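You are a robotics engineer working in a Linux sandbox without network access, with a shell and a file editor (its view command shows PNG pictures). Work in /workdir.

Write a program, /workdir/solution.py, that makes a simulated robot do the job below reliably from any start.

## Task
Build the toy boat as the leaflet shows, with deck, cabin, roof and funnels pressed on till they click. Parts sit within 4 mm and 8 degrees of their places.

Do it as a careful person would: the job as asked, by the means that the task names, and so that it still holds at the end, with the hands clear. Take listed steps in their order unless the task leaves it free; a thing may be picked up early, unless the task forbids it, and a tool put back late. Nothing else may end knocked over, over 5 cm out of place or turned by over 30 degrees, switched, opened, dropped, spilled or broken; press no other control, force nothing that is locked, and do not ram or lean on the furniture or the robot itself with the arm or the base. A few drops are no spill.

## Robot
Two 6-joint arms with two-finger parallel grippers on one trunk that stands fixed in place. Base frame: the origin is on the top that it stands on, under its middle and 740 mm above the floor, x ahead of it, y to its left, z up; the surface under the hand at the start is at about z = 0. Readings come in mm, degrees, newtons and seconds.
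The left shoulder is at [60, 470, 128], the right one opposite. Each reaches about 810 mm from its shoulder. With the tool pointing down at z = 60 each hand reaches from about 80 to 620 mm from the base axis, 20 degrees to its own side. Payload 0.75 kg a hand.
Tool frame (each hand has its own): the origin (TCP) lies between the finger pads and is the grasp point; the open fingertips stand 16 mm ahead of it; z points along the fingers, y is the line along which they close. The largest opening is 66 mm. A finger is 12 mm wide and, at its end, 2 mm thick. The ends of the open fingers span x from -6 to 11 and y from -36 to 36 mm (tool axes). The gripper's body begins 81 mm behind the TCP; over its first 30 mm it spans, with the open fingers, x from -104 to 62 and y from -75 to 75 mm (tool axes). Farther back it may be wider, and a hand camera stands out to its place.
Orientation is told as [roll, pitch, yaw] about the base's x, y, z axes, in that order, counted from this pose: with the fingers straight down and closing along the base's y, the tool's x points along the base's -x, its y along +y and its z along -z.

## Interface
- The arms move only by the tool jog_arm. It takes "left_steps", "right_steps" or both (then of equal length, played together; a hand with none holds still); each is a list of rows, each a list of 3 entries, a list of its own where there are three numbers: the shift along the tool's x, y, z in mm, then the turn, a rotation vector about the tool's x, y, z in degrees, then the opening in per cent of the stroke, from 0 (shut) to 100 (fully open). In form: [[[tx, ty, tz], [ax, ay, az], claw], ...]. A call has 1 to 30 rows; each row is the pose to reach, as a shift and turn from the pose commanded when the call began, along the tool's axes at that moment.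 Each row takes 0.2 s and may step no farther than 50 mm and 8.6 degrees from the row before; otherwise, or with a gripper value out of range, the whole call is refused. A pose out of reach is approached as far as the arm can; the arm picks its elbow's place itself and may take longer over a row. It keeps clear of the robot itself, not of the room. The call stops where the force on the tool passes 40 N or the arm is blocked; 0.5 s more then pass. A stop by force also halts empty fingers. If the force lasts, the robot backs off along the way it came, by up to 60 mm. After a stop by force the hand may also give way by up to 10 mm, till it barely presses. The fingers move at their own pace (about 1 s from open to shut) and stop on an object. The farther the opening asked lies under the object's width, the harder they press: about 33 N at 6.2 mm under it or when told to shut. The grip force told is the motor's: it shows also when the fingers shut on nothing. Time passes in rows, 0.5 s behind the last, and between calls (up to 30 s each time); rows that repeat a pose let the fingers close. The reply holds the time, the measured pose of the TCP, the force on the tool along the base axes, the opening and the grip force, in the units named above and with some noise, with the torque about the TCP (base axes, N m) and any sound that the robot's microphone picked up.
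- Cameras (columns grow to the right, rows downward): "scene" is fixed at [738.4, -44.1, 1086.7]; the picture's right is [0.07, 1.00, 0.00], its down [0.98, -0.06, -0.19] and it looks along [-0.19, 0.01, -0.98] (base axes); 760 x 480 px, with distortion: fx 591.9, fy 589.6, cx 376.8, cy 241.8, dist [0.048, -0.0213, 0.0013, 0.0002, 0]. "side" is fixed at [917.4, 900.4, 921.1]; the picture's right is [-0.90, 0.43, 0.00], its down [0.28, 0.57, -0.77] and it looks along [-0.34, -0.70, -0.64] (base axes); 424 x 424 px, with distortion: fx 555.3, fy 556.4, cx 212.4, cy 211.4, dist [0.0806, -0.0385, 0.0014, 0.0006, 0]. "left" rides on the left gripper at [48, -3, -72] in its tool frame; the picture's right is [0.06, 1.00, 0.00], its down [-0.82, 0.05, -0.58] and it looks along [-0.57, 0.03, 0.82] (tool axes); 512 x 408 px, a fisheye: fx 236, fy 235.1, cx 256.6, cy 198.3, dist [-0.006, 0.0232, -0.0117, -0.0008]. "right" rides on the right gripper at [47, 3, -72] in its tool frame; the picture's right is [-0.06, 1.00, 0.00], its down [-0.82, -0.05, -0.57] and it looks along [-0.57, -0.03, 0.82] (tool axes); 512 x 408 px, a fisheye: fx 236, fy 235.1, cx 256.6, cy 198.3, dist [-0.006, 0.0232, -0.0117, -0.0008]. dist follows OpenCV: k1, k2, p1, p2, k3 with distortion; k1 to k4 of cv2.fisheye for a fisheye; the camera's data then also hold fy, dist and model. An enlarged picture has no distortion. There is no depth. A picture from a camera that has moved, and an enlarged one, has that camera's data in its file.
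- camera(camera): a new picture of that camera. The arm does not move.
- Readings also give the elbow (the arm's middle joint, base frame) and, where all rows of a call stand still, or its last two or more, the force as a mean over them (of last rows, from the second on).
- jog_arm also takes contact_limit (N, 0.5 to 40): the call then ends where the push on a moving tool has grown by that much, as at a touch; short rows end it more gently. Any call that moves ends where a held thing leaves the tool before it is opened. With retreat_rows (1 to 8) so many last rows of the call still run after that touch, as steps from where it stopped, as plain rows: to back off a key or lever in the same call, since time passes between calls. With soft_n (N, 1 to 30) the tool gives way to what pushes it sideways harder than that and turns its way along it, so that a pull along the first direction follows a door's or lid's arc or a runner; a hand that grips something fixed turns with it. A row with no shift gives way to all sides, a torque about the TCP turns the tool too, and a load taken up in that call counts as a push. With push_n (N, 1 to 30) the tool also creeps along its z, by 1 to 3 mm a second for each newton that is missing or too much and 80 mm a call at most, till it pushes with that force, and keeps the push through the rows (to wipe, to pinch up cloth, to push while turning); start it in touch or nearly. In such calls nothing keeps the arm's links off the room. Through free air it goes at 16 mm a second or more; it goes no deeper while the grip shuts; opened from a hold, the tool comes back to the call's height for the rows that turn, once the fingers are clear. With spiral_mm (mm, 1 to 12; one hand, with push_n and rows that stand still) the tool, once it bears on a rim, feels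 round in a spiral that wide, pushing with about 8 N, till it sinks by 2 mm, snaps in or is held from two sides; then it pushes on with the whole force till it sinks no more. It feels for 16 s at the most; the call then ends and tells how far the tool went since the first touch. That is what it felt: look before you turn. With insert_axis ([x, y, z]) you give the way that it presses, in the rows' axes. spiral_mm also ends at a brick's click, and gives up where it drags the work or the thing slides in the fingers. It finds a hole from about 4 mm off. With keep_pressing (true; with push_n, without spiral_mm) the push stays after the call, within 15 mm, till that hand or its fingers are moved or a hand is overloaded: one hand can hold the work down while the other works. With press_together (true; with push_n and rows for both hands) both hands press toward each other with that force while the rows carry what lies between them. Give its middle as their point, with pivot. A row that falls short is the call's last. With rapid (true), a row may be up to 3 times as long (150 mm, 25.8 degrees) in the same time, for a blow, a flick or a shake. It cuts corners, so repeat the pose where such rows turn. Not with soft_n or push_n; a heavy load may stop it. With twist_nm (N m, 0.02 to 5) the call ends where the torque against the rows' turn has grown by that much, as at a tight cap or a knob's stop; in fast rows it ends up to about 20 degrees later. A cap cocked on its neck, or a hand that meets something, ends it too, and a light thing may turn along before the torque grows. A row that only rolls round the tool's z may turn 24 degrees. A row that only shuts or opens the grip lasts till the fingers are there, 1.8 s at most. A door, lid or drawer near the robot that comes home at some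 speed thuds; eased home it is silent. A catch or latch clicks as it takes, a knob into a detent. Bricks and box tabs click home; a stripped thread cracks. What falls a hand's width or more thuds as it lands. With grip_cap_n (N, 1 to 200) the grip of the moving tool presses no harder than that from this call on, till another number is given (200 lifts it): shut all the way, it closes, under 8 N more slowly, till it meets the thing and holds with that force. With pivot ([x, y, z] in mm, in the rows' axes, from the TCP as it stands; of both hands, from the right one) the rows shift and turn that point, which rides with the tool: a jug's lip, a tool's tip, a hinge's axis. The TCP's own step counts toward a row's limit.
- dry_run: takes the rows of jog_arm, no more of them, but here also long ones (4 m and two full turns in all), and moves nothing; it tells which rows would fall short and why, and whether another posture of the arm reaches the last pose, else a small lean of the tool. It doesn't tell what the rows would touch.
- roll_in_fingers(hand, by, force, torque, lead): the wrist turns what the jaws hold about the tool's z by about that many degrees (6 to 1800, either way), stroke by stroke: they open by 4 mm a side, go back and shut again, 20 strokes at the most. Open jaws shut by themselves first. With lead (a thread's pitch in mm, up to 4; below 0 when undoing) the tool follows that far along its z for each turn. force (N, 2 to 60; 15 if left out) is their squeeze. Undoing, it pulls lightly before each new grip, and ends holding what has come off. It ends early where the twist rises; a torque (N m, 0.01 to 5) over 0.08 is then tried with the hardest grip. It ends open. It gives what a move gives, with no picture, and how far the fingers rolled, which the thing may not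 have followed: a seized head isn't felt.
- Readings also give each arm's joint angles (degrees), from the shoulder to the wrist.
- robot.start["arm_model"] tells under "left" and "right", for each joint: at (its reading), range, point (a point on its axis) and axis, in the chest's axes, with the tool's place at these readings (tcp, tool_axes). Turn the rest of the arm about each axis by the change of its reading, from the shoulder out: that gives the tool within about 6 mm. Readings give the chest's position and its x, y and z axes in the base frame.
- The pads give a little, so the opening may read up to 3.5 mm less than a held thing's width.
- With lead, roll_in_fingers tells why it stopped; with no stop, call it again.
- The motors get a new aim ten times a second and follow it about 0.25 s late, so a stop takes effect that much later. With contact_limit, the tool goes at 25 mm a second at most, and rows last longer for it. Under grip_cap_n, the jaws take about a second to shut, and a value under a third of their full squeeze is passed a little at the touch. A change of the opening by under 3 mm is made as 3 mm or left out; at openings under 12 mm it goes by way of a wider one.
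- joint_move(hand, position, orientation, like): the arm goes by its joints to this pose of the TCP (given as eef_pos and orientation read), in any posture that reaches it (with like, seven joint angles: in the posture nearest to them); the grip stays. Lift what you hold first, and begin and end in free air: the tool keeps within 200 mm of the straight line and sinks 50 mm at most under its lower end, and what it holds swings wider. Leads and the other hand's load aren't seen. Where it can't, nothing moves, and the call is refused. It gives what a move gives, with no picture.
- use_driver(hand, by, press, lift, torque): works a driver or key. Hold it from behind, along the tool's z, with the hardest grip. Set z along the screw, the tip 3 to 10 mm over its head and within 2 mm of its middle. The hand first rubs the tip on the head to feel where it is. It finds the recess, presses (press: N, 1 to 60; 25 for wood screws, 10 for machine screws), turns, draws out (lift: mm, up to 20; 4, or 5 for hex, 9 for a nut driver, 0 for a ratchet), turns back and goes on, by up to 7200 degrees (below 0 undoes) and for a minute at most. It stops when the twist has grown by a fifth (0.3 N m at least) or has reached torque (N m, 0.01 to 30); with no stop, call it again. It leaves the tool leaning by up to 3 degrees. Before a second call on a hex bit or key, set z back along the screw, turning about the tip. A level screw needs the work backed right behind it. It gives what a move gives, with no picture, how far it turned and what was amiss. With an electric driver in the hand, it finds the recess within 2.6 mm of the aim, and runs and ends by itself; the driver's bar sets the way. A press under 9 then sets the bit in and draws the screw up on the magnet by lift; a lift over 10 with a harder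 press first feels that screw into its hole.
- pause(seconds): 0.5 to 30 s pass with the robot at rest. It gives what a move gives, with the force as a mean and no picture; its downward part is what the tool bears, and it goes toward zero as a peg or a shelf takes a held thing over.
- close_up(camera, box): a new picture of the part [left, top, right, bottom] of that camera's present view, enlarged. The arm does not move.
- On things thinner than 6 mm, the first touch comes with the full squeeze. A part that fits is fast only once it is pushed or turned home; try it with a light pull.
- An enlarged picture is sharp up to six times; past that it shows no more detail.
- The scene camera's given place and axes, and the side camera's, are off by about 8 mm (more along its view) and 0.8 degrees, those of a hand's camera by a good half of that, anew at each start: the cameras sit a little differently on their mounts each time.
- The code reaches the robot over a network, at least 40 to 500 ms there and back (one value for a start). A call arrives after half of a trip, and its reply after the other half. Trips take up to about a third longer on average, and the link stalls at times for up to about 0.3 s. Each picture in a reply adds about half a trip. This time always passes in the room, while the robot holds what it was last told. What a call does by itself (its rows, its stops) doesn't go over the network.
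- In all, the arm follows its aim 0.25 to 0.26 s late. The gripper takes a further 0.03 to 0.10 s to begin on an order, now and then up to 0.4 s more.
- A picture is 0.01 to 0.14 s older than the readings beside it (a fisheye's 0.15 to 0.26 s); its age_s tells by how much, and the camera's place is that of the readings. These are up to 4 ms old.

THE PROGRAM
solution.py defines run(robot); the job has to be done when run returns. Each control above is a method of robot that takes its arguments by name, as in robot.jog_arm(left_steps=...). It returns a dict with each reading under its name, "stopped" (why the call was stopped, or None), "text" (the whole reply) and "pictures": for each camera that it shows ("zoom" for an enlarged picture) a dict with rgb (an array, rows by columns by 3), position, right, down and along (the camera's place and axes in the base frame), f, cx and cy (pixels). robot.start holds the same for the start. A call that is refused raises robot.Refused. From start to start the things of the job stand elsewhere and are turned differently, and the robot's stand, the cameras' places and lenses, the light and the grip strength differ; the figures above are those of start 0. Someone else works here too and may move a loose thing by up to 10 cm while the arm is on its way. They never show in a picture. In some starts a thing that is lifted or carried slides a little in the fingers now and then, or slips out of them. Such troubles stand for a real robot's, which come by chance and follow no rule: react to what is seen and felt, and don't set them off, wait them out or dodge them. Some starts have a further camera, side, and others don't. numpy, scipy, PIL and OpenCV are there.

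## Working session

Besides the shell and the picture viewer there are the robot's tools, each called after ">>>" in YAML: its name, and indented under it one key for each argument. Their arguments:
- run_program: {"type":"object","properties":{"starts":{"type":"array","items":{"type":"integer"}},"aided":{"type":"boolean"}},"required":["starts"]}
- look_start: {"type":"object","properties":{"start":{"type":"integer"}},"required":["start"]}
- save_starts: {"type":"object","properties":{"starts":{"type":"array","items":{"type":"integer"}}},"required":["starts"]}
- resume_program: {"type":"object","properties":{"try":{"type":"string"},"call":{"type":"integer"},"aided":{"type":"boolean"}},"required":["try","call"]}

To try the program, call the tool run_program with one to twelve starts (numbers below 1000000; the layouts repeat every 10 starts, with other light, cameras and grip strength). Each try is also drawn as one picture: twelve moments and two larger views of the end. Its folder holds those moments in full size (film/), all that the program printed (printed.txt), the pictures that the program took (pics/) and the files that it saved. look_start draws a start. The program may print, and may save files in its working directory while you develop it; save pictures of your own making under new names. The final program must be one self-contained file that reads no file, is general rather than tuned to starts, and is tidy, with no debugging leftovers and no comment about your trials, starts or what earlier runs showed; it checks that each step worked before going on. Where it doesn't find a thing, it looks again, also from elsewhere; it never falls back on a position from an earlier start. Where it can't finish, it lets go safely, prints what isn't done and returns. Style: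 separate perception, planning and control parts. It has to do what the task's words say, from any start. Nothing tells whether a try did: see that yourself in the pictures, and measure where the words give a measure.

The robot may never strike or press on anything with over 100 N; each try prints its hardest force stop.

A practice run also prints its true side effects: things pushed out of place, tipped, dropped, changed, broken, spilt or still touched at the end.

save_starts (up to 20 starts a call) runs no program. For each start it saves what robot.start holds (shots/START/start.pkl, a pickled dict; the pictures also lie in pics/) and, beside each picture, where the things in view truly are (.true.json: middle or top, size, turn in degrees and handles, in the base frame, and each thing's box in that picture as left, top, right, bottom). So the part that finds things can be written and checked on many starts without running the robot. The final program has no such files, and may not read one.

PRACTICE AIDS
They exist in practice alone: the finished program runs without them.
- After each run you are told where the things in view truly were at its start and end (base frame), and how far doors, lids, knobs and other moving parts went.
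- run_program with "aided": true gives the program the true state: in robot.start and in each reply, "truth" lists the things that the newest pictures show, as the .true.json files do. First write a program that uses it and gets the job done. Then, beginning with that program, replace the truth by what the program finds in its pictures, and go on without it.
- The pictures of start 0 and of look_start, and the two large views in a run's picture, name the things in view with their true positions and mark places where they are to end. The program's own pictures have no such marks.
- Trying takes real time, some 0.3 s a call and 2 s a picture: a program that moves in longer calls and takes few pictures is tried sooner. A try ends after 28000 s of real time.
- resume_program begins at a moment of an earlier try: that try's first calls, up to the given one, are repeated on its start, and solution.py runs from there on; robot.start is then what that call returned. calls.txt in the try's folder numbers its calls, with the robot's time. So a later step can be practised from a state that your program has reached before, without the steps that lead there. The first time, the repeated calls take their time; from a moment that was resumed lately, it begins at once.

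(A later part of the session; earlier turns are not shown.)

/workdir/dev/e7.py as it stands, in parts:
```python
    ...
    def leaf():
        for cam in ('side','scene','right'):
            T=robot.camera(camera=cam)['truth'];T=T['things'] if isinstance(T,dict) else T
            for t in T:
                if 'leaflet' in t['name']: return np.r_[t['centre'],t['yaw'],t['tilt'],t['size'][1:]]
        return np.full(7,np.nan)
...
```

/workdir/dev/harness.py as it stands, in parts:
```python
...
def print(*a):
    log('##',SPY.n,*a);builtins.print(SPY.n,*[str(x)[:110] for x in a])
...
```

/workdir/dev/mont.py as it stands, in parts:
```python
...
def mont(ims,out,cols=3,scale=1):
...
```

```bash
cd /workdir && cat src/80_build.py src/90_job.py dev/harness.py dev/core.py dev/mk.py dev/leafshot.py
```

```text
# ======================================================================================
# Control: taking parts and putting them down
# ======================================================================================

TAKING = np.r_[1.3, 1.3, 1.4, np.array([2.5, 2.5, 2.5]) * DEG]
AIMING = np.r_[0.6, 0.6, 3.0, np.array([1.5, 1.5, 0.8]) * DEG]
SITTING = np.r_[3.0, 3.0, 2.5, np.array([6, 6, 6]) * DEG]
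HARDEST_PRESS = 33.0


class Hands:
    """What an arm does with one part.  Each step is checked, and raises Trouble if it fails."""

    def __init__(self, world, table, eyes):
        self.world, self.table, self.eyes = world, table, eyes

    def travel(self, arm, goal, opening=None):
        solids = hand_solids(max(arm.width, opening or 0))
        if arm.held:
            corners = carry(arm.held.local, arm.held.cloud())
            (x0, y0, z0), (x1, y1, z1) = corners.min(0), corners.max(0)
            solids = np.vstack([solids, [z0, z1] + [x0, x1, y0, y1] * 2])
        arm.follow(plan_route(arm.linkage, arm.hand.pose, goal, solids, Clutter(self.table.standing(arm.held))), opening)
        if arm.held:
            self.world.loosen(arm.held, spread(1, 2))

    def park(self, arm):
        """Take the hand to its own side, out of the other arm's way and the fixed cameras' view."""
        side = np.sign(arm.linkage.shoulder[1])
        goal = tool_pose((350, 550 * side, 190), 15 * DEG * side, 0)
        if np.linalg.norm(arm.hand.pose[:3, 3] - goal[:3, 3]) > 30:
            self.travel(arm, goal)
        if arm.adrift:
            arm.engage()

    def look_at(self, arm, part):
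        if not self.eyes.look_at(arm.camera, part):
            part.known = False
            raise Trouble(f"the {part.name} is not where it was")

    def look_at_seat(self, arm, part, margin=14):
        for thing, seen in zip((part, self.table.hull), self.eyes.look_at_seat(arm.camera, part, margin)):
            if not seen:
                thing.known = False
                raise Trouble(f"the {thing.name} is not where it was")

    def take(self, arm, part, stance):
        grasp = stance.grasp
        over = carry(part.pose, part.cloud())[:, 2].max() - carry(part.pose @ grasp, PINCH)[2] + 32
        self.world.loosen(part, resting_spread(part.pose, 2, 2, 0.3, 0.3))
        self.travel(arm, raised(part.pose @ grasp, over), stance.opening)
        self.look_at(arm, part)
        for height in (over - 8, 16):
            arm.go(raised(part.pose @ grasp, height), 10)
            self.look_at(arm, part)
        arm.go(raised(part.pose @ grasp, 1.0), 4)
        arm.trim(inverse(grasp), part.pose, TAKING)
        arm.ease()
        miss = twist_between(part.pose @ grasp, arm.hand.pose)
        arm.grip(0)
        if not max(0.5, part.width - 5) < arm.width < part.width + 2.5:
            arm.grip(stance.opening)
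            raise Trouble(f"the fingers did not get the {part.name}")
        if part.home is None:
            part.home = part.pose
        arm.held = self.world.put(part, arm.hand, inverse(twisted(grasp, miss * (1, 0, 1, 0, 1, 0))), spread(1, 1.5))
        arm.rise(5 if part is self.table.hull else 30)

    def let_go(self, arm, opening):
        arm.ease()
        part, arm.held = arm.held, None
        self.world.attach(part, None)
        arm.grip(opening)
        arm.rise(25)

    def set_down(self, arm, goal, stance):
        part = arm.held
        self.travel(arm, raised(goal, 8) @ inverse(part.local))
        self.look_at(arm, part)
        arm.go(raised(goal, -1) @ inverse(part.local), 2, push=2)
        self.let_go(arm, stance.opening)
        frame = upright(np.r_[part.pose[:2, 3], goal[2, 3]], heading_of(part.pose))
        self.world.put(part, None, frame, resting_spread(frame, 2, 2))
        self.look_at(arm, part)

    def seat(self, arm, stance):
        """Put the part that the arm holds on its seat, let go, and see that it sits."""
        part, clicks = arm.held, arm.clicks
        self.travel(arm, raised(part.target(), part.depth + 25) @ inverse(part.local))
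        self.look_at_seat(arm, part, 80)
        if not any(self.lower(arm, part) for _ in range(4)):
            raise Trouble(f"the {part.name} does not go in")
        for force in (10, 17, 23, 28) if part.clicks else ():
            if arm.clicks == clicks and arm.force[2] < HARDEST_PRESS:
                arm.press(force)
                self.note("press %d" % force, part, arm)
        if part.clicks and arm.clicks == clicks:
            raise Trouble(f"the {part.name} does not click")
        self.let_go(arm, stance.opening)
        self.world.put(part, part.support, inverse(part.support.seat) @ part.seat, spread(1, 1.5))
        self.world.loosen(part, spread(0.5, 0.5))
        seen = self.eyes.look_at_seat(arm.camera, part)[0]
        self.note("after", part, arm)
        if not part.clicks and not (seen and (np.abs(part.miss()) < SITTING).all()):
            self.world.attach(part, None)
            part.known = bool(seen)
            raise Trouble(f"the {part.name} does not sit right")
        self.table.mark(part, True)

    def lower(self, arm, part):
        """Aim the part at its seat from just above, and lower it.  Returns whether it went in."""
        arm.go(raised(part.target(), part.depth + 4) @ inverse(part.local), 4)
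        self.world.loosen(part, spread(0.3, 0.6))
        self.look_at_seat(arm, part)
        arm.trim(part.local, raised(part.target(), part.depth + 3.5), AIMING)
        self.note("hover", part, arm)
        arm.go(part.target() @ inverse(part.local), 1.5, push=3)
        self.world.loosen(part, spread(0.5, 1))
        self.note("down", part, arm)
        self.look_at_seat(arm, part)
        self.note("seen", part, arm)
        miss = part.miss()
        return miss[2] < (2.9 if part.clicks else 2.2) and np.hypot(*miss[:2]) < 3.5

    def note(self, *what):
        pass


# ======================================================================================
# The job: what to do next, and what to do when a step fails
# ======================================================================================

BERTH = upright((400, -30, 0), 125 * DEG)
TRIES_A_STEP = 8


class Job:
    """Builds the boat at a berth where both arms reach it."""

    def __init__(self, robot):
        self.world, self.table = World(), Table()
        self.arms = [Arm(robot, side, self.world) for side in ("right", "left")]
        self.eyes = Eyes(robot, self.world, self.arms, self.table)
        self.hands = Hands(self.world, self.table, self.eyes)
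        self.berthed = False

    def start_up(self):
        for arm in self.arms:
            arm.engage()
            self.hands.park(arm)
            for opening in (50, 20):
                arm.grip(opening)
                self.eyes.find_fingers(arm)

    def build(self):
        """Go through the leaflet's steps; after a trouble, take stock and go on from what is there."""
        troubles = 0
        while len(self.table.loose()) > 1:
            left = len(self.table.loose())
            try:
                self.clear_hands()
                self.take_stock()
                self.advance()
            except Trouble as trouble:
                print("Trouble:", trouble)
                troubles += 1
                if troubles == TRIES_A_STEP:
                    return
            if len(self.table.loose()) < left:
                troubles = 0

    def clear_hands(self):
        """See what the hands still hold, and park them."""
        for arm in self.arms:
            part = arm.held
            if part and arm.width < min(part.width / 2, 2):
                self.world.attach(part, None)
                arm.held, part.known = None, False
            if arm.hand.pose[2, 3] < 150:
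                arm.rise(20)
            self.hands.park(arm)

    def take_stock(self):
        """Check that each loose thing is where it was, and search for those that are not."""
        table, eyes = self.table, self.eyes
        things = [part for part in table.loose() if part not in [arm.held for arm in self.arms]]
        things.sort(key=lambda part: -np.prod(np.ptp(part.shape.cloud(), axis=0)[:2]))
        tiles = eyes.tiles(eyes.fixed[0])
        for thing in things:
            thing.known = thing.known and eyes.confirm(eyes.fixed[0], tiles, thing)
        for camera in eyes.fixed:
            missing = [thing for thing in table.trays + things if not thing.known]
            if missing and camera is not eyes.fixed[0]:
                tiles = eyes.tiles(camera)
            for thing in missing:
                eyes.seek(camera, tiles, thing)

    def advance(self):
        """Make the next move that brings the boat on."""
        table = self.table
        hull, waiting = table.hull, table.loose()[1:]
        for part in (hull, waiting[0]):
            if not part.known:
                raise Trouble(f"the {part.name} is not to be found")
        if not self.berthed:
            far = next((part for part in waiting if part.known and not self.leg_to_berth(part, part.pose)), None)
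            if far:
                return self.relay(far)
            self.move(hull, BERTH, self.arms)
            self.berthed = True
        else:
            self.fit(waiting[0])

    def at_berth(self, part):
        """The things that stand about when it is this part's turn at the berth."""
        parts = self.table.parts
        boat = parts[:parts.index(part)]
        return [(thing, frame) for thing, frame in self.table.standing(part) if thing not in boat] + [
            (thing, BERTH @ thing.seat) for thing in boat]

    def leg_to_berth(self, part, start):
        others = self.at_berth(part)
        return plan_leg(self.arms, part, start, BERTH @ part.seat, others, part.turns, np.inf)

    def relay(self, part):
        """Bring a part that no arm could take to its seat nearer to the arm that reaches the seat."""
        now, later = self.table.standing(part), self.at_berth(part)
        seat = BERTH @ part.seat
        for taker in self.arms:
            if not plan_leg([taker], part, seat, seat, later, part.turns, np.inf):
                continue
            for spot in free_spots(part, [taker], now + later):
                if self.leg_to_berth(part, spot) and self.move(part, spot, self.arms):
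                    return
            giver = [arm for arm in self.arms if arm is not taker]
            for spot in free_spots(part, self.arms, now):
                if plan_leg([taker], part, spot, spot, now, part.turns, np.inf) and self.move(part, spot, giver):
                    return
        raise Trouble(f"no arm can bring the {part.name} to its seat")

    def move(self, part, goal, arms):
        """Move a part to a pose on the table.  Returns False if none of the arms can."""
        others = self.table.standing(part)
        leg = plan_leg(arms, part, part.pose, goal, others, part.turns)
        if leg:
            arm, stance = leg
            self.hands.take(arm, part, stance)
            put = plan_put(arm, goal, others, part.turns)
            if put is None:
                raise Trouble(f"the {part.name} cannot be put down as it is held")
            self.hands.set_down(arm, goal @ put[0], put[1])
        return bool(leg)

    def fit(self, part):
        """Take a part, unless it is held already, and put it on its seat."""
        others = self.table.standing(part)
        if not any(arm.held is part for arm in self.arms):
            leg = plan_leg(self.arms, part, part.pose, part.target(), others, part.turns)
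            if leg is None:
                return self.relay(part)
            self.hands.take(leg[0], part, leg[1])
        arm = next(arm for arm in self.arms if arm.held is part)
        put = plan_put(arm, part.target(), others, part.turns)
        if put is None:
            raise Trouble(f"the {part.name} cannot be put on as it is held")
        part.seat = part.seat @ put[0]
        self.hands.seat(arm, put[1])


def run(robot):
    job = Job(robot)
    job.start_up()
    job.build()
    job.clear_hands()
    print("Not done:", [part.name for part in job.table.loose()[1:]])
# ---------------- development only ----------------
import pickle,io,sys,time,os,json,builtins
sys.path.insert(0,'/workdir/dev')
from draw import overlay
np.set_printoptions(suppress=True,precision=1,linewidth=200)
NAMES={'hull':'boat hull','aft weight':'ballast weight','fore weight':'ballast weight','axle':'paddle wheel axle','deck':'boat deck','cabin':'boat cabin','roof':'cabin roof','aft funnel':'boat funnel','fore funnel':'boat funnel','orange buoy':'orange lifebuoy','white buoy':'white lifebuoy','captain':'toy captain','mast':'boat mast'}
def log(*a):
    with open('log.txt','a') as f: builtins.print(*a,file=f)
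def print(*a):
    log('##',SPY.n,*a);builtins.print(SPY.n,*[str(x)[:110] for x in a])
def truth_pose(t):
    c=np.array(t['centre'],float);c[2]=t['foot_top_z'][0] if 'axle' not in t['name'] else c[2]
    return upright(c,t['yaw']*DEG)
class Spy:
    def __init__(s,robot,n=0): s.r=robot;s.start=robot.start;s.Refused=robot.Refused;s.n=n;s.truth=[];s.t=0;s.known=[];s.last=None
    def __getattr__(s,name):
        def call(**k):
            r=getattr(s.r,name)(**k);s.n+=1;s.t=r.get('time_s',s.t);s.last=r
            if 'truth' in r and r.get('pictures'):
                T=r['truth'];s.truth=T['things'] if isinstance(T,dict) else T
                with open('truth.jsonl','a') as f: f.write(json.dumps([s.n,s.t,k.get('camera'),[{q:t.get(q) for q in('name','centre','yaw','tilt','foot_top_z')} for t in s.truth if 'centre' in t]])+'\n')
            extra={k:v for k,v in r.items() if k in('sound','sounds','heard')}
            if r['stopped'] or extra: log('   !',s.n,name,r['stopped'],extra)
            return r
        return call
SPY=None
class P(pickle.Pickler):
    def persistent_id(s,o):
        if o is SPY: return 'robot'
        if isinstance(o,type) and globals().get(o.__name__) is o and o.__module__==__name__: return o.__name__
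class U(pickle.Unpickler):
    def persistent_load(s,n): return SPY if n=='robot' else globals()[n]
def checkpoint(J):
    P(open('cp_%d.pkl'%SPY.n,'wb')).dump((SPY.n,J));log('== checkpoint call',SPY.n,'t',SPY.t,'real %.0f cpu %.0f'%(time.time()-T0,time.process_time()))
def restore(path):
    SPY.n,J=U(open(path,'rb')).load();return J
T0=time.time()
def wrap(cls,name):
    def deco(f):
        old=getattr(cls,name);setattr(cls,name,lambda self,*a,**k:f(old,self,*a,**k))
    return deco
@wrap(Eyes,'sight')
def _(old,self,camera,view,body,slack=1.0):
    e=self.world.relative(body,camera)[0];s=old(self,camera,view,body,slack);d=twist_between(e,s.frame)
    if camera.arm or merit_of(s)<1.25:
        log('     see %d %s %s%s m%.2f c%.2f s%.2f'%(SPY.n,camera.name,body.name,' wide' if slack>3 else '',s.match,s.colour,s.share),d[:3],d[3:]/DEG)
        view.marks=getattr(view,'marks',[])+[s]
        cv2.imwrite('fit_%04d.jpg'%SPY.n,overlay(view,view.marks,1.25,'%d %s'%(SPY.n,body.name)))
    return s
@wrap(Eyes,'adopt')
def _(old,self,camera,thing,s,rest):
    old(self,camera,thing,s,rest);log('   found',SPY.n,camera.name,thing.name,'m%.2f c%.2f'%(s.match,s.colour),thing.pose[:3,3],'h%.0f lean%.0f'%(heading_of(thing.pose)/DEG,lean_of(thing.pose)/DEG))
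def note(self,what,part,arm):
    m=part.miss();log('  ',SPY.n,what,part.name,m[:3],m[3:]/DEG,'F',arm.force,'w',arm.width)
Hands.note=note
@wrap(Hands,'take')
def _(old,self,arm,part,st):
    a=part.pose@st.grasp;log('-- take',SPY.n,part.name,part.pose[:3,3],arm.side,'t%d h%d cost%.0f open%d'%(np.arctan2(a[:3,2]@np.cross(a[:3,1],UP),-a[2,2])/DEG,np.arctan2(-a[0,1],a[1,1])/DEG,st.cost,st.opening));old(self,arm,part,st);log('   held',arm.width)
@wrap(Arm,'trim')
def _(old,self,tip,target,tol,**k):
    n,t=SPY.n,SPY.t;a=twist_between(self.hand.pose@tip,target);r=old(self,tip,target,tol,**k);m=twist_between(self.hand.pose@tip,target)
    log('     trim',r,SPY.n-n,'calls %.0fs'%(SPY.t-t),a[:3],'->',m[:3],m[3:]/DEG,'sag',(self.sag/DEG).round(2).tolist());return r
@wrap(Arm,'send')
def _(old,self,commands,opening=None):
    before=self.linkage.joints;old(self,commands,opening);s=self.side
    with open('arm.jsonl','a') as f: f.write(json.dumps(dict(n=SPY.n,t=SPY.t,side=s,by=sys._getframe(2).f_code.co_name,rows=len(commands),before=before.tolist(),joints=self.linkage.joints.tolist(),lead=self.lead().tolist(),sag=self.sag.tolist(),force=self.force.tolist(),torque=list(SPY.last[s+'_torque']),held=self.held and self.held.name,adrift=self.adrift,grip=SPY.last[s+'_grip_force'],width=self.width))+'\n')
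@wrap(Job,'advance')
def _(old,self):
    checkpoint(self);old(self)
def begin(robot):
    global SPY;SPY=Spy(robot);return SPY
_run=run
def run(robot):
    _run(begin(robot));SPY.camera(camera='scene');print('t',SPY.t,'real %.0f cpu %.0f'%(time.time()-T0,time.process_time()))
import re,json,os,glob,pickle,sys
W='/workdir/'
def params():
    t=open(W+'src/30_models.tpl').read()
    P={k:float(v) for k,v in re.findall(r'<(\w+)=(-?[\d.]+)>',t)}
    if os.path.exists(W+'src/params.json'): P.update({k:v for k,v in json.load(open(W+'src/params.json')).items() if k in P})
    return P
def models_src(P=None,nd=None):
    P=P or params()
    fmt=(lambda k,v:repr(float(v))) if nd is None else (lambda k,v:'%g'%round(v,3 if '_s' in k and abs(v)<1.01 and k[-2:] in('sx','sy') else nd))
    return re.sub(r'<(\w+)(=-?[\d.]+)?>',lambda m:fmt(m.group(1),P[m.group(1)]),open(W+'src/30_models.tpl').read())
def source(upto='99',nd=None):
    out=''
    for f in sorted(glob.glob(W+'src/[0-9]*')):
        if os.path.basename(f)[:2]>upto: continue
        out+=models_src(nd=nd) if f.endswith('.tpl') else open(f).read()
    return out
def load(g,upto='99'):
    s=source(upto);fn='/tmp/solution_dev.py';open(fn,'w').write(s);exec(compile(s,fn,'exec'),g)
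import sys;sys.path.insert(0,'/workdir/dev')
import core
s=core.source()
for f in sys.argv[1:]: s+='\n\n'+open('/workdir/dev/'+f+'.py').read()
open('/workdir/solution.py','w').write(s)
compile(s,'solution.py','exec')
@wrap(Job,'start_up')
def _(old,self):
    old(self);c=self.eyes.fixed[0];v=self.eyes.shoot(c,[(x,y,z) for x,z in((290,0),(170,265)) for y in(-130,360)]);cv2.imwrite('leaflet.png',v.rgb[...,::-1])
```

```bash
cd /workdir && ls runs/018_start20 | grep -v '^fit_' | head -50; python -c "
import cv2,numpy as np
ims=[cv2.imread(f'runs/018_start{s}/leaflet.png') for s in (20,21,22,24)]
print([i.shape for i in ims])
h=min(i.shape[0] for i in ims);w=min(i.shape[1] for i in ims)
ims=[i[:h,:w] for i in ims]
cv2.imwrite('/tmp/leaf.png',np.vstack([np.hstack(ims[:2]),np.hstack(ims[2:])]))
"
```

```text
arm.jsonl
calls.txt
cp_109.pkl
cp_135.pkl
cp_16.pkl
cp_177.pkl
cp_209.pkl
cp_238.pkl
cp_270.pkl
cp_305.pkl
cp_342.pkl
cp_374.pkl
cp_39.pkl
cp_406.pkl
cp_440.pkl
cp_470.pkl
cp_500.pkl
cp_62.pkl
cp_85.pkl
film
film.png
leaflet.png
log.txt
pics
printed.txt
solution.py
truth.jsonl
[(479, 760, 3), (479, 760, 3), (479, 760, 3), (479, 760, 3)]
```

View /tmp/leaf.png

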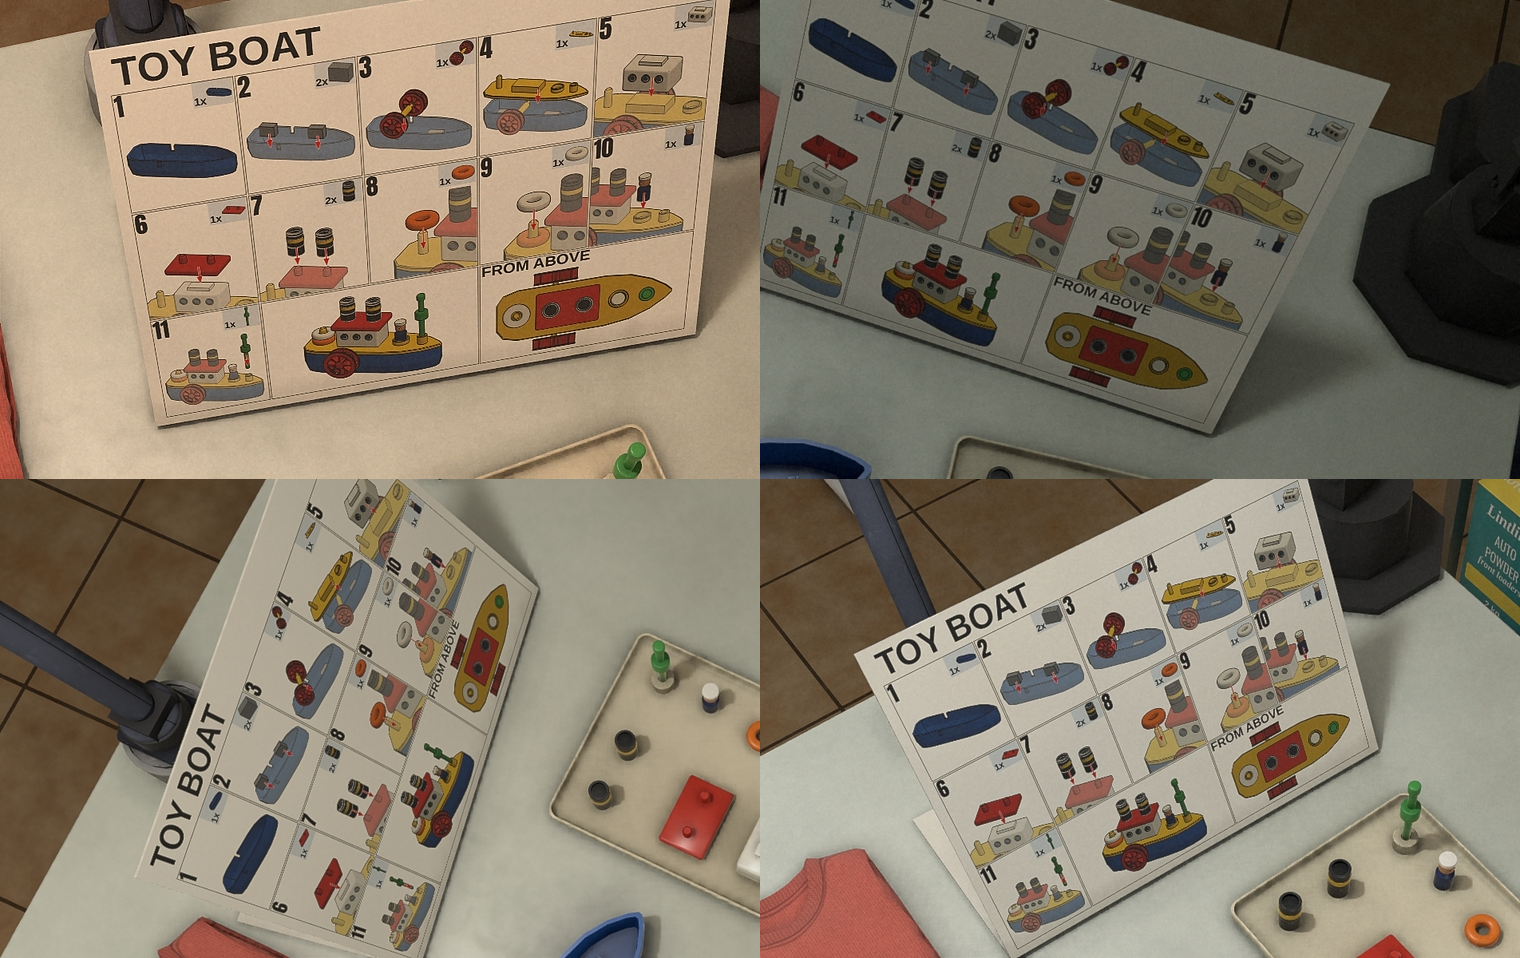

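```bash
cd /workdir && grep -n -B14 -A3 "Trouble" runs/018_start21/log.txt | head -40; grep -n -B10 -A3 "Trouble" runs/018_start22/log.txt | head -40; cat dev/mont.py dev/draw.py; du -sh runs; df -h /workdir | tail -1
```

```text
30-     trim True 0 calls 0s [-0.5 -0.3 -1.2] -> [-0.5 -0.3 -1.2] [-0.1  0.1  0.1] sag [0.0, -1.3, -0.29, 0.04, -0.06, -0.04]
31-   held 31.4
32-     see 53 right orange buoy m0.63 c0.56 s0.92 [-0.2  0.1  0.3] [-0.4  0.5  0. ]
33-     see 53 right orange buoy wide m0.64 c0.56 s0.92 [-0.3  0.2  0.3] [-0.3  0.5  0. ]
34-     see 58 right orange buoy m0.84 c0.70 s1.00 [ 0.  -0.1  1.2] [-0.2 -0.1  0. ]
35-== checkpoint call 62 t 135.1 real 144 cpu 33
36--- take 62 white buoy [582.7 272.5   4. ] left t30 h-26 cost0 open46
37-     see 64 left white buoy m0.72 c0.45 s0.99 [0.5 0.7 0.8] [ 0.5 -0.3 -0. ]
38-     see 66 left white buoy m0.68 c0.42 s0.99 [-0.   0.5  0.4] [ 0.1 -0.2 -0. ]
39-     see 68 left white buoy m0.67 c0.38 s0.97 [0.  0.7 0.2] [ 0.3 -0.5 -0.1]
40-     trim True 1 calls 5s [-0.   0.1 -2.9] -> [-0.3 -0.5 -1.3] [ 0.1 -0.1 -0.2] sag [0.0, -1.39, -0.5, 0.0, 0.08, 0.01]
41-   held 31.6
42-     see 76 left white buoy m0.54 c0.19 s0.79 [-3.6 -7.6 -4.3] [ 6.7 -3.7  0. ]
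43-     see 76 left white buoy wide m0.54 c0.19 s0.80 [-3.7 -7.9 -4.6] [ 6.5 -3.6  0. ]
44:## 76 Trouble: the white buoy is not where it was
45-== checkpoint call 81 t 182.3 real 184 cpu 40
46--- take 81 hull [480.9 -66.5  -1.1] right t9 h114 cost0 open18
47-     see 84 right hull m0.85 c0.97 s0.71 [-8.6 -0.  -0.6] [-0.5 -0.7  0.4]
--
271-     trim False 3 calls 10s [ 0.8 -0.7 -0. ] -> [ 0.5 -0.1 -0.5] [-1.   0.4 -0.1] sag [0.01, -1.26, -0.48, 0.07, 0.11, -0.01]
272-   377 hover orange buoy [ 0.1 -1.  30.9] [ 1.  -0.4  0.1] F [2.  1.8 0.2] w 31.2
273-   379 down orange buoy [-0.5 -0.4  0.7] [-0.1  0.2  0.2] F [2.6 1.4 9.9] w 31.2
274-     see 380 right orange buoy m0.77 c0.55 s0.73 [ 0.1  0.  -0.3] [ 0.9  0.6 -0. ]
275-     see 380 right hull m0.57 c0.56 s0.10 [-0.2  0.4  0.2] [-0.  -0.5  0.2]
276-     see 380 right hull wide m0.57 c0.56 s0.10 [-0.2  0.4  0.2] [-0.  -0.5  0.2]
277-     see 380 right deck m0.82 c0.75 s0.31 [-0.5 -0.4  0.2] [ 0.  -0.2 -0.3]
278-   380 seen orange buoy [-0.1 -1.   0.6] [0.9 0.9 0.2] F [2.6 1.4 9.9] w 31.2
279-     see 384 right orange buoy m0.75 c0.59 s0.85 [ 0.3 -1.3  0.9] [0.4 0.3 0. ]
280-     see 384 right hull m0.56 c0.57 s0.11 [0.2 0.  0. ] [ 0.1 -0.  -0.1]
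281-     see 384 right hull wide m0.56 c0.57 s0.11 [0.2 0.  0. ] [ 0.1 -0.  -0.1]
282-     see 384 right deck m0.81 c0.83 s0.34 [-0.2  0.  -0.2] [ 0.2  0.5 -0. ]
283-   384 after orange buoy [ 0.2 -1.3  0.7] [0.3 0.3 0. ] F [-0.7  0.  -3.1] w 42.2
284-== checkpoint call 391 t 822.0 real 794 cpu 93
285:## 391 Trouble: the white buoy is not to be found
286-== checkpoint call 395 t 822.0 real 801 cpu 95
287:## 395 Trouble: the white buoy is not to be found
288-== checkpoint call 399 t 822.0 real 808 cpu 98
289:## 399 Trouble: the white buoy is not to be found
290-== checkpoint call 403 t 822.0 real 815 cpu 101
291:## 403 Trouble: the white buoy is not to be found
33-     see 58 right orange buoy m0.87 c0.69 s1.00 [0.5 0.  2.6] [-0.2 -0.6 -0.5]
34-== checkpoint call 62 t 121.9 real 135 cpu 30
35--- take 62 white buoy [603.9 250.2   4. ] left t30 h-16 cost0 open46
36-     see 65 left white buoy m0.74 c0.41 s1.00 [ 0.6  1.2 -0.8] [ 1.7 -0.6 -0.4]
37-     see 67 left white buoy m0.70 c0.36 s0.98 [-0.1  0.2  0.2] [ 0.3 -0.6 -0.2]
38-     see 69 left white buoy m0.72 c0.29 s0.97 [-0.2  0.  -0.5] [-0.6  0.1 -0. ]
39-     trim True 0 calls 0s [ 1.2 -0.2 -1. ] -> [ 1.2 -0.2 -1. ] [-0.3 -0.1  0.1] sag [0.0, -1.34, -0.56, 0.02, 0.03, 0.02]
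40-   held 30.7
41-     see 75 left white buoy m0.54 c0.17 s0.77 [-2.2 -9.1 -3.8] [ 7.3 -1.3 -0. ]
42-     see 75 left white buoy wide m0.56 c0.18 s0.77 [-2.3 -9.4 -4. ] [ 6.6 -1.   0. ]
43:## 75 Trouble: the white buoy is not where it was
44-== checkpoint call 80 t 160.1 real 174 cpu 37
45--- take 80 hull [485.9 -74.8  -1.5] right t10 h77 cost0 open18
46-     see 83 right hull m0.87 c0.99 s0.66 [-6.7  1.6  1. ] [-1.2 -0.7 -1.9]
--
85-     see 139 right hull m0.78 c0.12 s0.07 [ 0.  -0.5 -0.6] [-0.2 -0.1  0.5]
86-   139 seen aft weight [0.2 1.7 6.2] [ 0.3 -2.6  1.8] F [-4.7 -3.9  6.6] w 15.0
87-     see 141 right aft weight m0.74 c0.39 s0.93 [ 0.2  0.  -0.1] [-0.1 -0.3 -0. ]
88-     see 141 right hull m0.80 c0.30 s0.07 [-0.2  0.7  0.2] [ 0.3  0.2 -0.8]
89-     trim True 1 calls 5s [0.2 1.3 3.5] -> [ 0.3 -0.2  1.5] [-0.   0.1 -0.1] sag [-0.02, -1.87, -0.21, -0.02, -0.09, -0.05]
90-   142 hover aft weight [-0.4  0.3  9. ] [ 0.  -0.1  0.1] F [ 2.   3.6 -1.4] w 15.0
91-   143 down aft weight [1.2 0.7 3.2] [ 0.4 -0.2  0. ] F [ 0.9  0.2 10.3] w 15.0
92-     see 144 right aft weight m0.77 c0.27 s0.93 [-2.   0.   1.1] [-0.2  7.6  0.5]
93-     see 144 right hull m0.79 c0.03 s0.07 [ 0.1 -0.  -0.2] [ 0.2  0.1 -0.3]
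94-   144 seen aft weight [-0.7  0.8  4.4] [0.3 7.4 0.6] F [ 0.9  0.2 10.3] w 15.0
95:## 144 Trouble: the aft weight does not go in
96-== checkpoint call 149 t 288.9 real 315 cpu 45
97-     see 152 right aft weight m0.90 c0.53 s1.00 [ 0.2 -0.3 -0.2] [ 0.7  0.4 -1. ]
98-     see 152 right hull m0.82 c0.85 s0.61 [-1.1 -2.1  0.4] [-0.5  0.4 -0.5]
--
110-     trim True 1 calls 6s [-0.1  0.3  4.3] -> [ 0.6 -0.2  2.9] [-0.3  0.  -0.2] sag [-0.02, -1.6, -0.44, 0.0, -0.02, -0.02]
111-   162 hover aft weight [-0.6  0.2  7.6] [ 0.3 -0.   0.2] F [ 1.7  2.6 -2. ] w 15.0
112-   163 down aft weight [ 1.  -1.7  3. ] [-0.5 -0.  -0.1] F [ 3.   2.8 12.1] w 15.1
113-     see 164 right aft weight m0.66 c0.32 s0.69 [ 1.3 -0.1 -1. ] [ 0.   2.8 -2. ]
114-     see 164 right aft weight wide m0.67 c0.41 s0.59 [-0.6  0.2  0.2] [ 0.7  3.7 -0.5]
115-     see 164 right hull m0.87 c0.00 s0.13 [-0.2 -1.2  0.4] [-0.   0.1 -0.1]
116-   164 seen aft weight [ 1.9 -1.2  2. ] [-0.4  2.9 -2. ] F [ 3.   2.8 12.1] w 15.1
117-     see 168 right aft weight m0.79 c0.52 s0.84 [-3.2 -1.6  3.6] [ 0.9 14.7 -1.1]
118-     see 168 right hull m0.81 c0.03 s0.19 [ 0.1 -1.3  0.1] [0.1 0.1 0.3]
119-   168 after aft weight [-3.5 -0.6  3.6] [ 1.  14.8 -1.2] F [ 0.5  0.5 -3.2] w 22.0
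import cv2,numpy as np,sys
def mont(ims,out,cols=3,scale=1):
    ims=[cv2.imread(f) if isinstance(f,str) else f for f in ims]
    h=max(i.shape[0] for i in ims); w=max(i.shape[1] for i in ims)
    ims=[cv2.copyMakeBorder(i,0,h-i.shape[0],0,w-i.shape[1],0) for i in ims]
    cols=min(cols,len(ims))
    while len(ims)%cols: ims.append(np.zeros_like(ims[0]))
    M=np.vstack([np.hstack(ims[k:k+cols]) for k in range(0,len(ims),cols)])
    if scale!=1: M=cv2.resize(M,None,fx=scale,fy=scale,interpolation=cv2.INTER_AREA if scale<1 else cv2.INTER_CUBIC)
    cv2.imwrite(out,M)
if __name__=='__main__': mont(sys.argv[3:],sys.argv[1],int(sys.argv[2]))
import cv2,numpy as np
def overlay(view,items,scale=1.5,text='',crop=None):
    im=(255*(view.rgb[...,::-1]/255.)**0.75).astype(np.uint8);im=cv2.resize(im,None,fx=scale,fy=scale,interpolation=cv2.INTER_CUBIC)
    allp=[]
    for it in items:
        if hasattr(it,'detail'):
            o,sl,w,res=it.detail;px=o.in_picture(view,it.frame)[0];good=w>0.25*np.percentile(w,80)
        elif isinstance(it,tuple):
            o,fr=it;px=o.in_picture(view,fr)[0];good=None
        else: continue
        allp.append(px)
        for k,p in enumerate(px):
            c=(255,255,0) if good is None else (0,255,0) if good[k] else (255,0,255)
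            q=((p+.5)*scale-.5)*16;cv2.circle(im,(int(q[0]),int(q[1])),12,c,-1,cv2.LINE_AA,4)
    if crop and allp:
        p=np.vstack(allp)*scale;c=(p.min(0)+p.max(0))/2;h=crop//2
        im=cv2.getRectSubPix(im,(crop,crop),(float(int(c[0]))+.5,float(int(c[1]))+.5))
    cv2.putText(im,text,(5,18),0,.5,(0,255,255),1,cv2.LINE_AA);return im
2.5G	runs
/dev/vda        252G  4.1G   78G   5% /
```

```bash
cd /workdir && ls runs/018_start21/pics | sed -n 20,60p | tr '\n' ' '; python -c "
import sys;sys.path.insert(0,'dev')
from mont import mont
import cv2,glob
a=[glob.glob('runs/018_start21/pics/076_*.png')[0],'runs/018_start21/fit_0076.jpg',glob.glob('runs/018_start22/pics/075_*.png')[0],'runs/018_start22/fit_0075.jpg']
ims=[cv2.resize(cv2.imread(f),(512,512)) for f in a]
mont(ims,'/tmp/m.png',2)
"
```

```text
019_zoom.png 021_zoom.json 021_zoom.png 025_zoom.json 025_zoom.png 028_zoom.json 028_zoom.png 030_zoom.json 030_zoom.png 038_zoom.json 038_zoom.png 044_zoom.json 044_zoom.png 049_zoom.json 049_zoom.png 050_zoom.json 050_zoom.png 054_zoom.json 054_zoom.png 057_zoom.json 057_zoom.png 059_zoom.json 059_zoom.png 067_zoom.json 067_zoom.png 073_zoom.json 073_zoom.png 077_zoom.json 077_zoom.png 078_zoom.json 078_zoom.png 081_zoom.json 081_zoom.png 083_zoom.json 083_zoom.png 085_zoom.json 085_zoom.png 095_zoom.json 095_zoom.png 100_zoom.json 100_zoom.png Traceback (most recent call last):
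  File "<string>", line 5, in <module>
    a=[glob.glob('runs/018_start21/pics/076_*.png')[0],'runs/018_start21/fit_0076.jpg',glob.glob('runs/018_start22/pics/075_*.png')[0],'runs/018_start22/fit_0075.jpg']
       ~~~~~~~~~~~~~~~~~~~~~~~~~~~~~~~~~~~~~~~~~~~~^^^
IndexError: list index out of range
```

View /tmp/m.png

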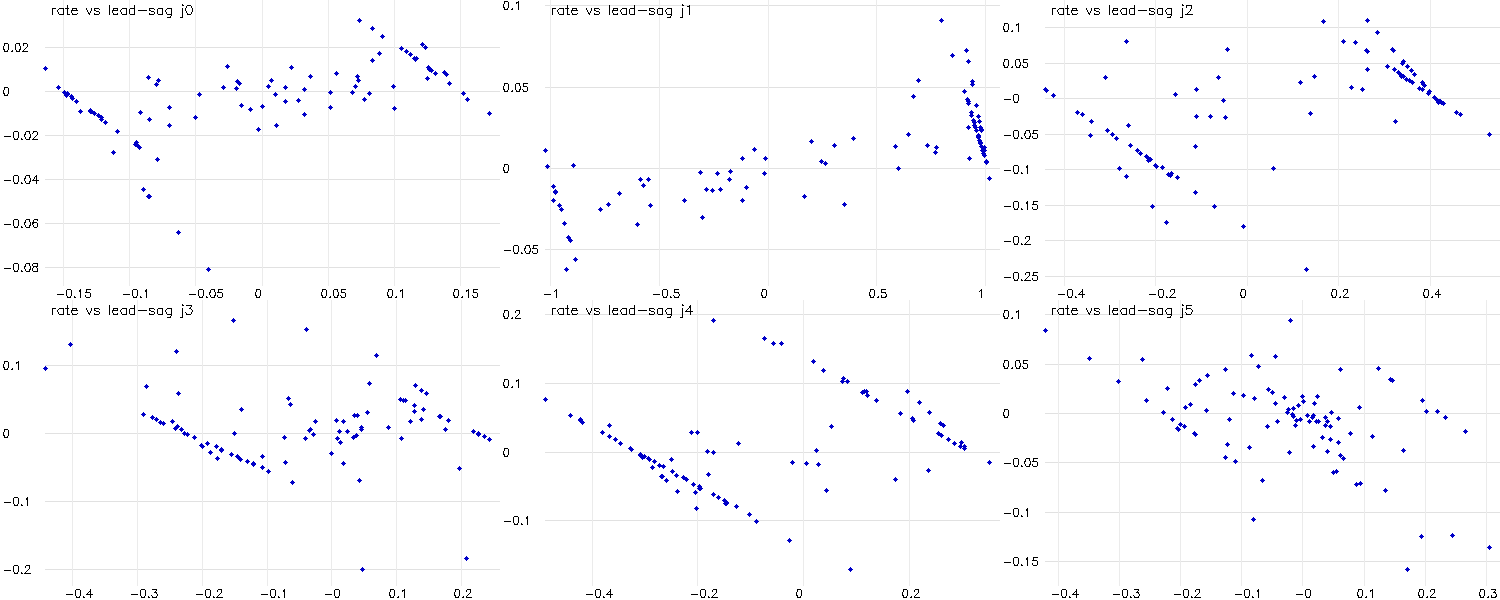

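```bash
cd /workdir && sed -n 70,82p runs/018_start21/calls.txt | cut -c1-200; python -c "
import sys;sys.path.insert(0,'dev')
from mont import mont
import cv2,glob
a=['runs/018_start21/fit_0076.jpg','runs/018_start22/fit_0075.jpg','runs/018_start21/fit_0068.jpg','runs/018_start21/fit_0053.jpg']
ims=[cv2.imread(f) for f in a]
mont(ims,'/tmp/m.png',2)
"
```

```text
70 160.4 s jog_arm
71 161.5 s jog_arm
72 163.0 s jog_arm
73 165.1 s jog_arm
74 168.6 s jog_arm
75 171.7 s jog_arm
76 172.1 s close_up
77 174.5 s jog_arm
78 178.6 s jog_arm
79 182.3 s jog_arm
80 182.7 s close_up
81 183.3 s close_up
82 188.8 s jog_arm
```

View /tmp/m.png

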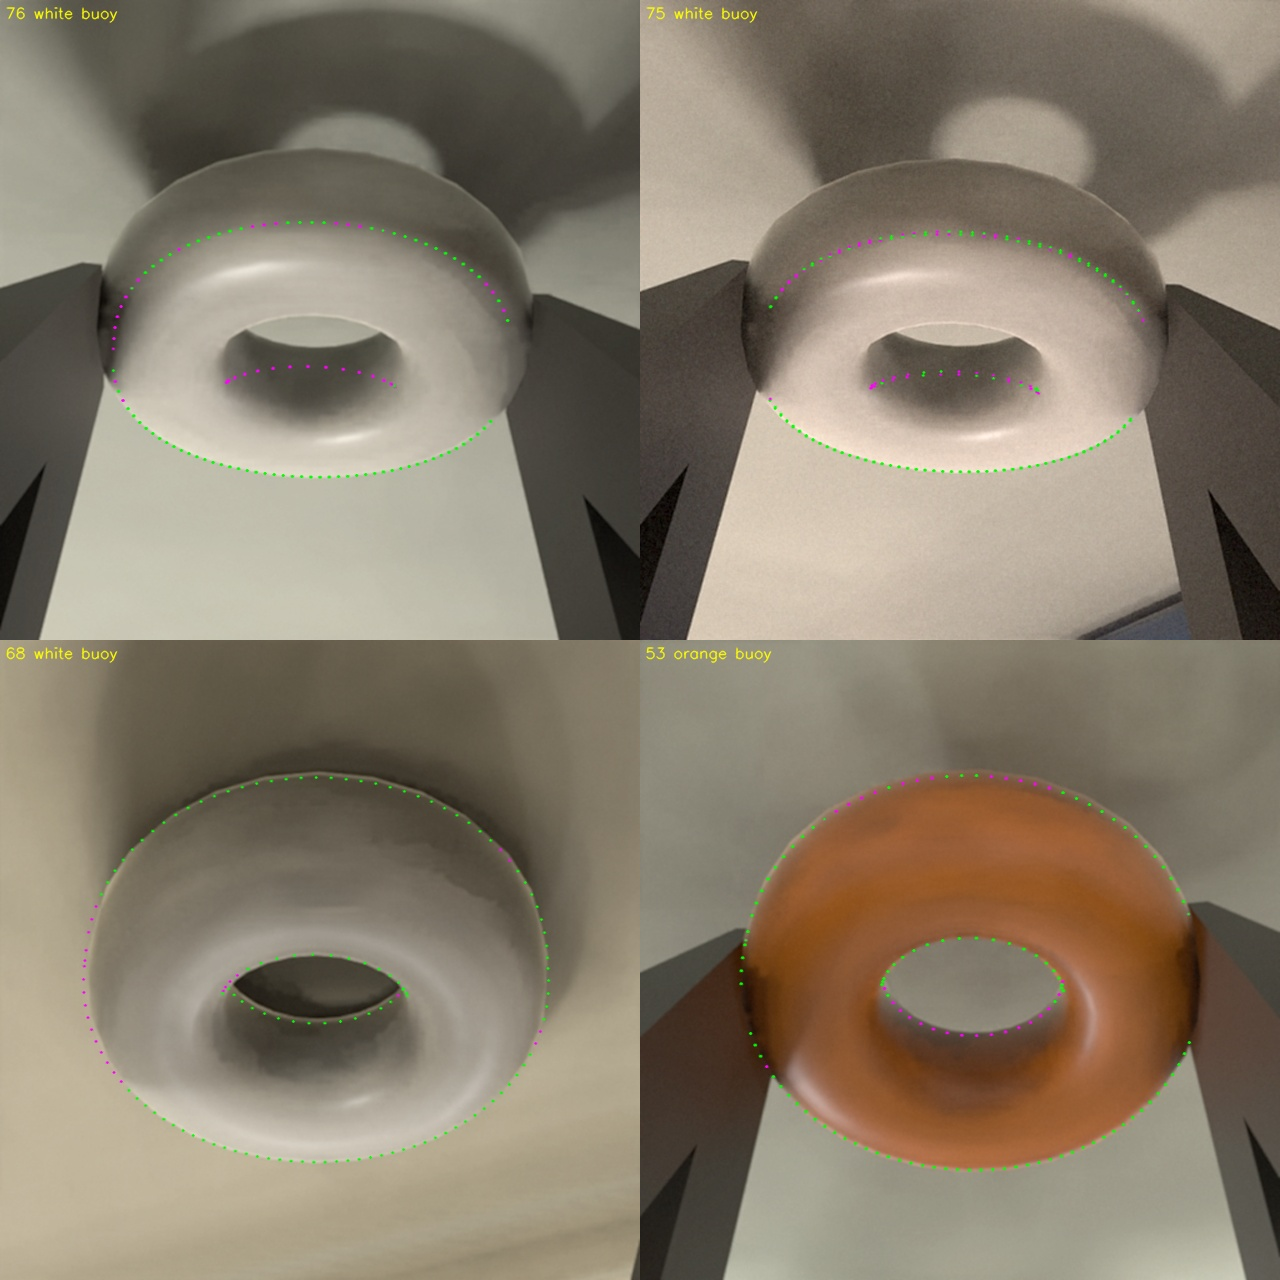

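```bash
cd /workdir && grep -hE " (seen|after|press [0-9]+) (deck|cabin|roof|aft funnel|fore funnel)|snap" runs/018_start20/log.txt runs/018_start22/log.txt | cut -c1-130 | head -70; grep -h "held" runs/018_start20/log.txt | tr '\n' ' '
```

```text
   257 seen deck [0.5 0.3 1.5] [ 0.1 -0.5 -0.1] F [ 2.5  1.9 10.7] w 29.1
   258 press 10 deck [0.5 0.1 1.3] [-0.  -0.5 -0.1] F [ 4.   6.7 19.2] w 29.1
   ! 259 jog_arm None {'heard': 'snap'}
   259 press 17 deck [0.1 0.1 0.1] [-0.1 -0.5 -0.2] F [ 6.2  7.2 25.4] w 29.1
   263 after deck [ 0.1 -0.1 -0.3] [ 0.2 -0.2 -0.3] F [-1.4 -2.1 -2.6] w 43.9
   292 seen cabin [-0.1  0.4  1.1] [ 0.2 -0.2 -0. ] F [1.4 0.  5.9] w 39.0
   293 press 10 cabin [-0.3  0.4  0.8] [ 0.1 -0.1 -0.2] F [ 1.9 -3.2 17.3] w 38.7
   ! 294 jog_arm None {'heard': 'snap'}
   294 press 17 cabin [ 0.3 -0.1 -0.2] [ 0.  -0.2 -0.1] F [ 2.4 -2.2 23.2] w 38.7
   298 after cabin [-0.3  0.  -0.1] [-0.1  0.4 -0.4] F [-0.5 -0.2 -3.5] w 53.8
   324 seen roof [-1.9 -0.7  5. ] [0.1 0.1 0.1] F [ 2.4 -2.7 13.1] w 49.1
   329 seen roof [1.2 0.2 1.2] [ 0.2  0.  -0.1] F [-1.8  3.1  7.3] w 49.1
   330 press 10 roof [0.9 0.2 0.7] [ 0.3  0.2 -0.1] F [ 3.4 -3.6 18.1] w 49.1
   ! 331 jog_arm None {'heard': 'snap'}
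   331 press 17 roof [ 1.3 -0.4 -0.2] [ 0.3  0.3 -0.1] F [ 6.7 -6.5 26.6] w 49.1
   335 after roof [1.  0.1 0.1] [ 0.1 -0.3 -0.2] F [ 2.1 -3.8 -1.7] w 64.2
   362 seen aft funnel [-0.3  0.3  0.5] [ 0.3 -0.1  0.1] F [-2.8  2.9  4.9] w 19.5
   ! 363 jog_arm None {'heard': 'snap'}
   363 press 10 aft funnel [-0.1  0.5 -0.7] [ 0.3 -0.2  0.1] F [ 3.7 -4.6 16. ] w 19.5
   367 after aft funnel [-0.1  0.6 -0.7] [ 0.  -0.1 -0. ] F [ 0.4  0.8 -3.2] w 35.4
   394 seen fore funnel [-0.5 -0.5  0.1] [-0.1  0.4 -0.1] F [ 0.3 -0.6  7.4] w 19.5
   ! 395 jog_arm None {'heard': 'snap'}
   395 press 10 fore funnel [ 0.2 -0.2 -0.8] [ 0.   0.4 -0.1] F [-0.1  1.5 14.2] w 19.5
   399 after fore funnel [-0.2 -0.3 -0.5] [-0.1  0.2  0. ] F [-0.8 -0.1 -2.7] w 34.6
   299 seen deck [-0.4  1.7  1.2] [-0.  -0.5  0.2] F [ 3.4  4.4 14.2] w 29.0
   300 press 10 deck [-0.3  1.5  0.9] [-0.1 -0.6  0.2] F [ 4.6  4.  20.1] w 29.0
   ! 301 jog_arm None {'heard': 'snap'}
   301 press 17 deck [-0.6  1.9 -0.1] [-0.1 -0.6  0.1] F [ 3.6  5.9 28.1] w 29.0
   305 after deck [-0.5  1.4  0.7] [ 0.1 -0.4  0.1] F [ 0.7  1.8 -1.6] w 44.0
   329 seen cabin [-0.7  0.5  1.1] [-0.1  0.2 -0. ] F [-0.2  0.2  8.5] w 39.0
   330 press 10 cabin [-0.9  0.4  0.9] [-0.1  0.3 -0.1] F [ 2.3 -3.8 18.5] w 39.0
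   ! 331 jog_arm None {'heard': 'snap'}
   331 press 17 cabin [-0.4  0.3 -0. ] [-0.1  0.2 -0.2] F [ 3.8 -6.  26.6] w 39.0
   335 after cabin [-0.3  0.  -0.1] [ 0.   0.2 -0.3] F [-0.2 -0.2 -3.8] w 54.1
   362 seen roof [0.6 0.1 1. ] [ 0.2 -0.   0.1] F [ 0.8 -2.3  9.8] w 49.1
   363 press 10 roof [ 0.5 -0.   0.7] [0.3 0.2 0.1] F [-0.3 -0.2 15.9] w 49.1
   ! 364 jog_arm None {'heard': 'snap'}
   364 press 17 roof [ 0.9  0.1 -0.3] [0.4 0.1 0.1] F [ 2.7 -4.9 24.9] w 49.1
   368 after roof [ 1.3 -0.   0.2] [ 0.4 -0.4 -0.1] F [-0.5  0.5 -3. ] w 64.1
   394 seen aft funnel [-0.9 -0.   0.6] [ 0.1  0.2 -0.1] F [-0.7 -0.6  3.4] w 19.5
   395 press 10 aft funnel [-1.   0.1  0.1] [ 0.3  0.2 -0.1] F [ 2.4 -4.1 16.7] w 19.5
   ! 396 jog_arm None {'heard': 'snap'}
   396 press 17 aft funnel [-0.5  0.2 -0.6] [ 0.3  0.4 -0.2] F [ 2.5 -5.  24. ] w 19.5
   400 after aft funnel [ 0.6 -0.  -0.1] [-0.1 -0.4  0. ] F [-1.1 -0.3 -3.4] w 34.5
   427 seen fore funnel [-0.1  0.9  0.2] [0.9 0.1 0.2] F [-2.4  3.3  4.6] w 19.5
   ! 428 jog_arm None {'heard': 'snap'}
   428 press 10 fore funnel [-0.2  0.9 -1.1] [1.  0.1 0.1] F [ 2.8 -4.6 16.2] w 19.5
   432 after fore funnel [ 0.   1.2 -0.5] [-1.3 -0.1  0. ] F [-1.7  2.8 -4.2] w 34.5
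   held 31.5    held 31.2    held 31.5    held 31.7    held 3.9    held 15.1    held 15.1    held 10.9    held 29.1    held 39.0    held 49.1    held 19.5    held 19.5    held 31.5    held 31.7    held 16.4    held 17.4 
```

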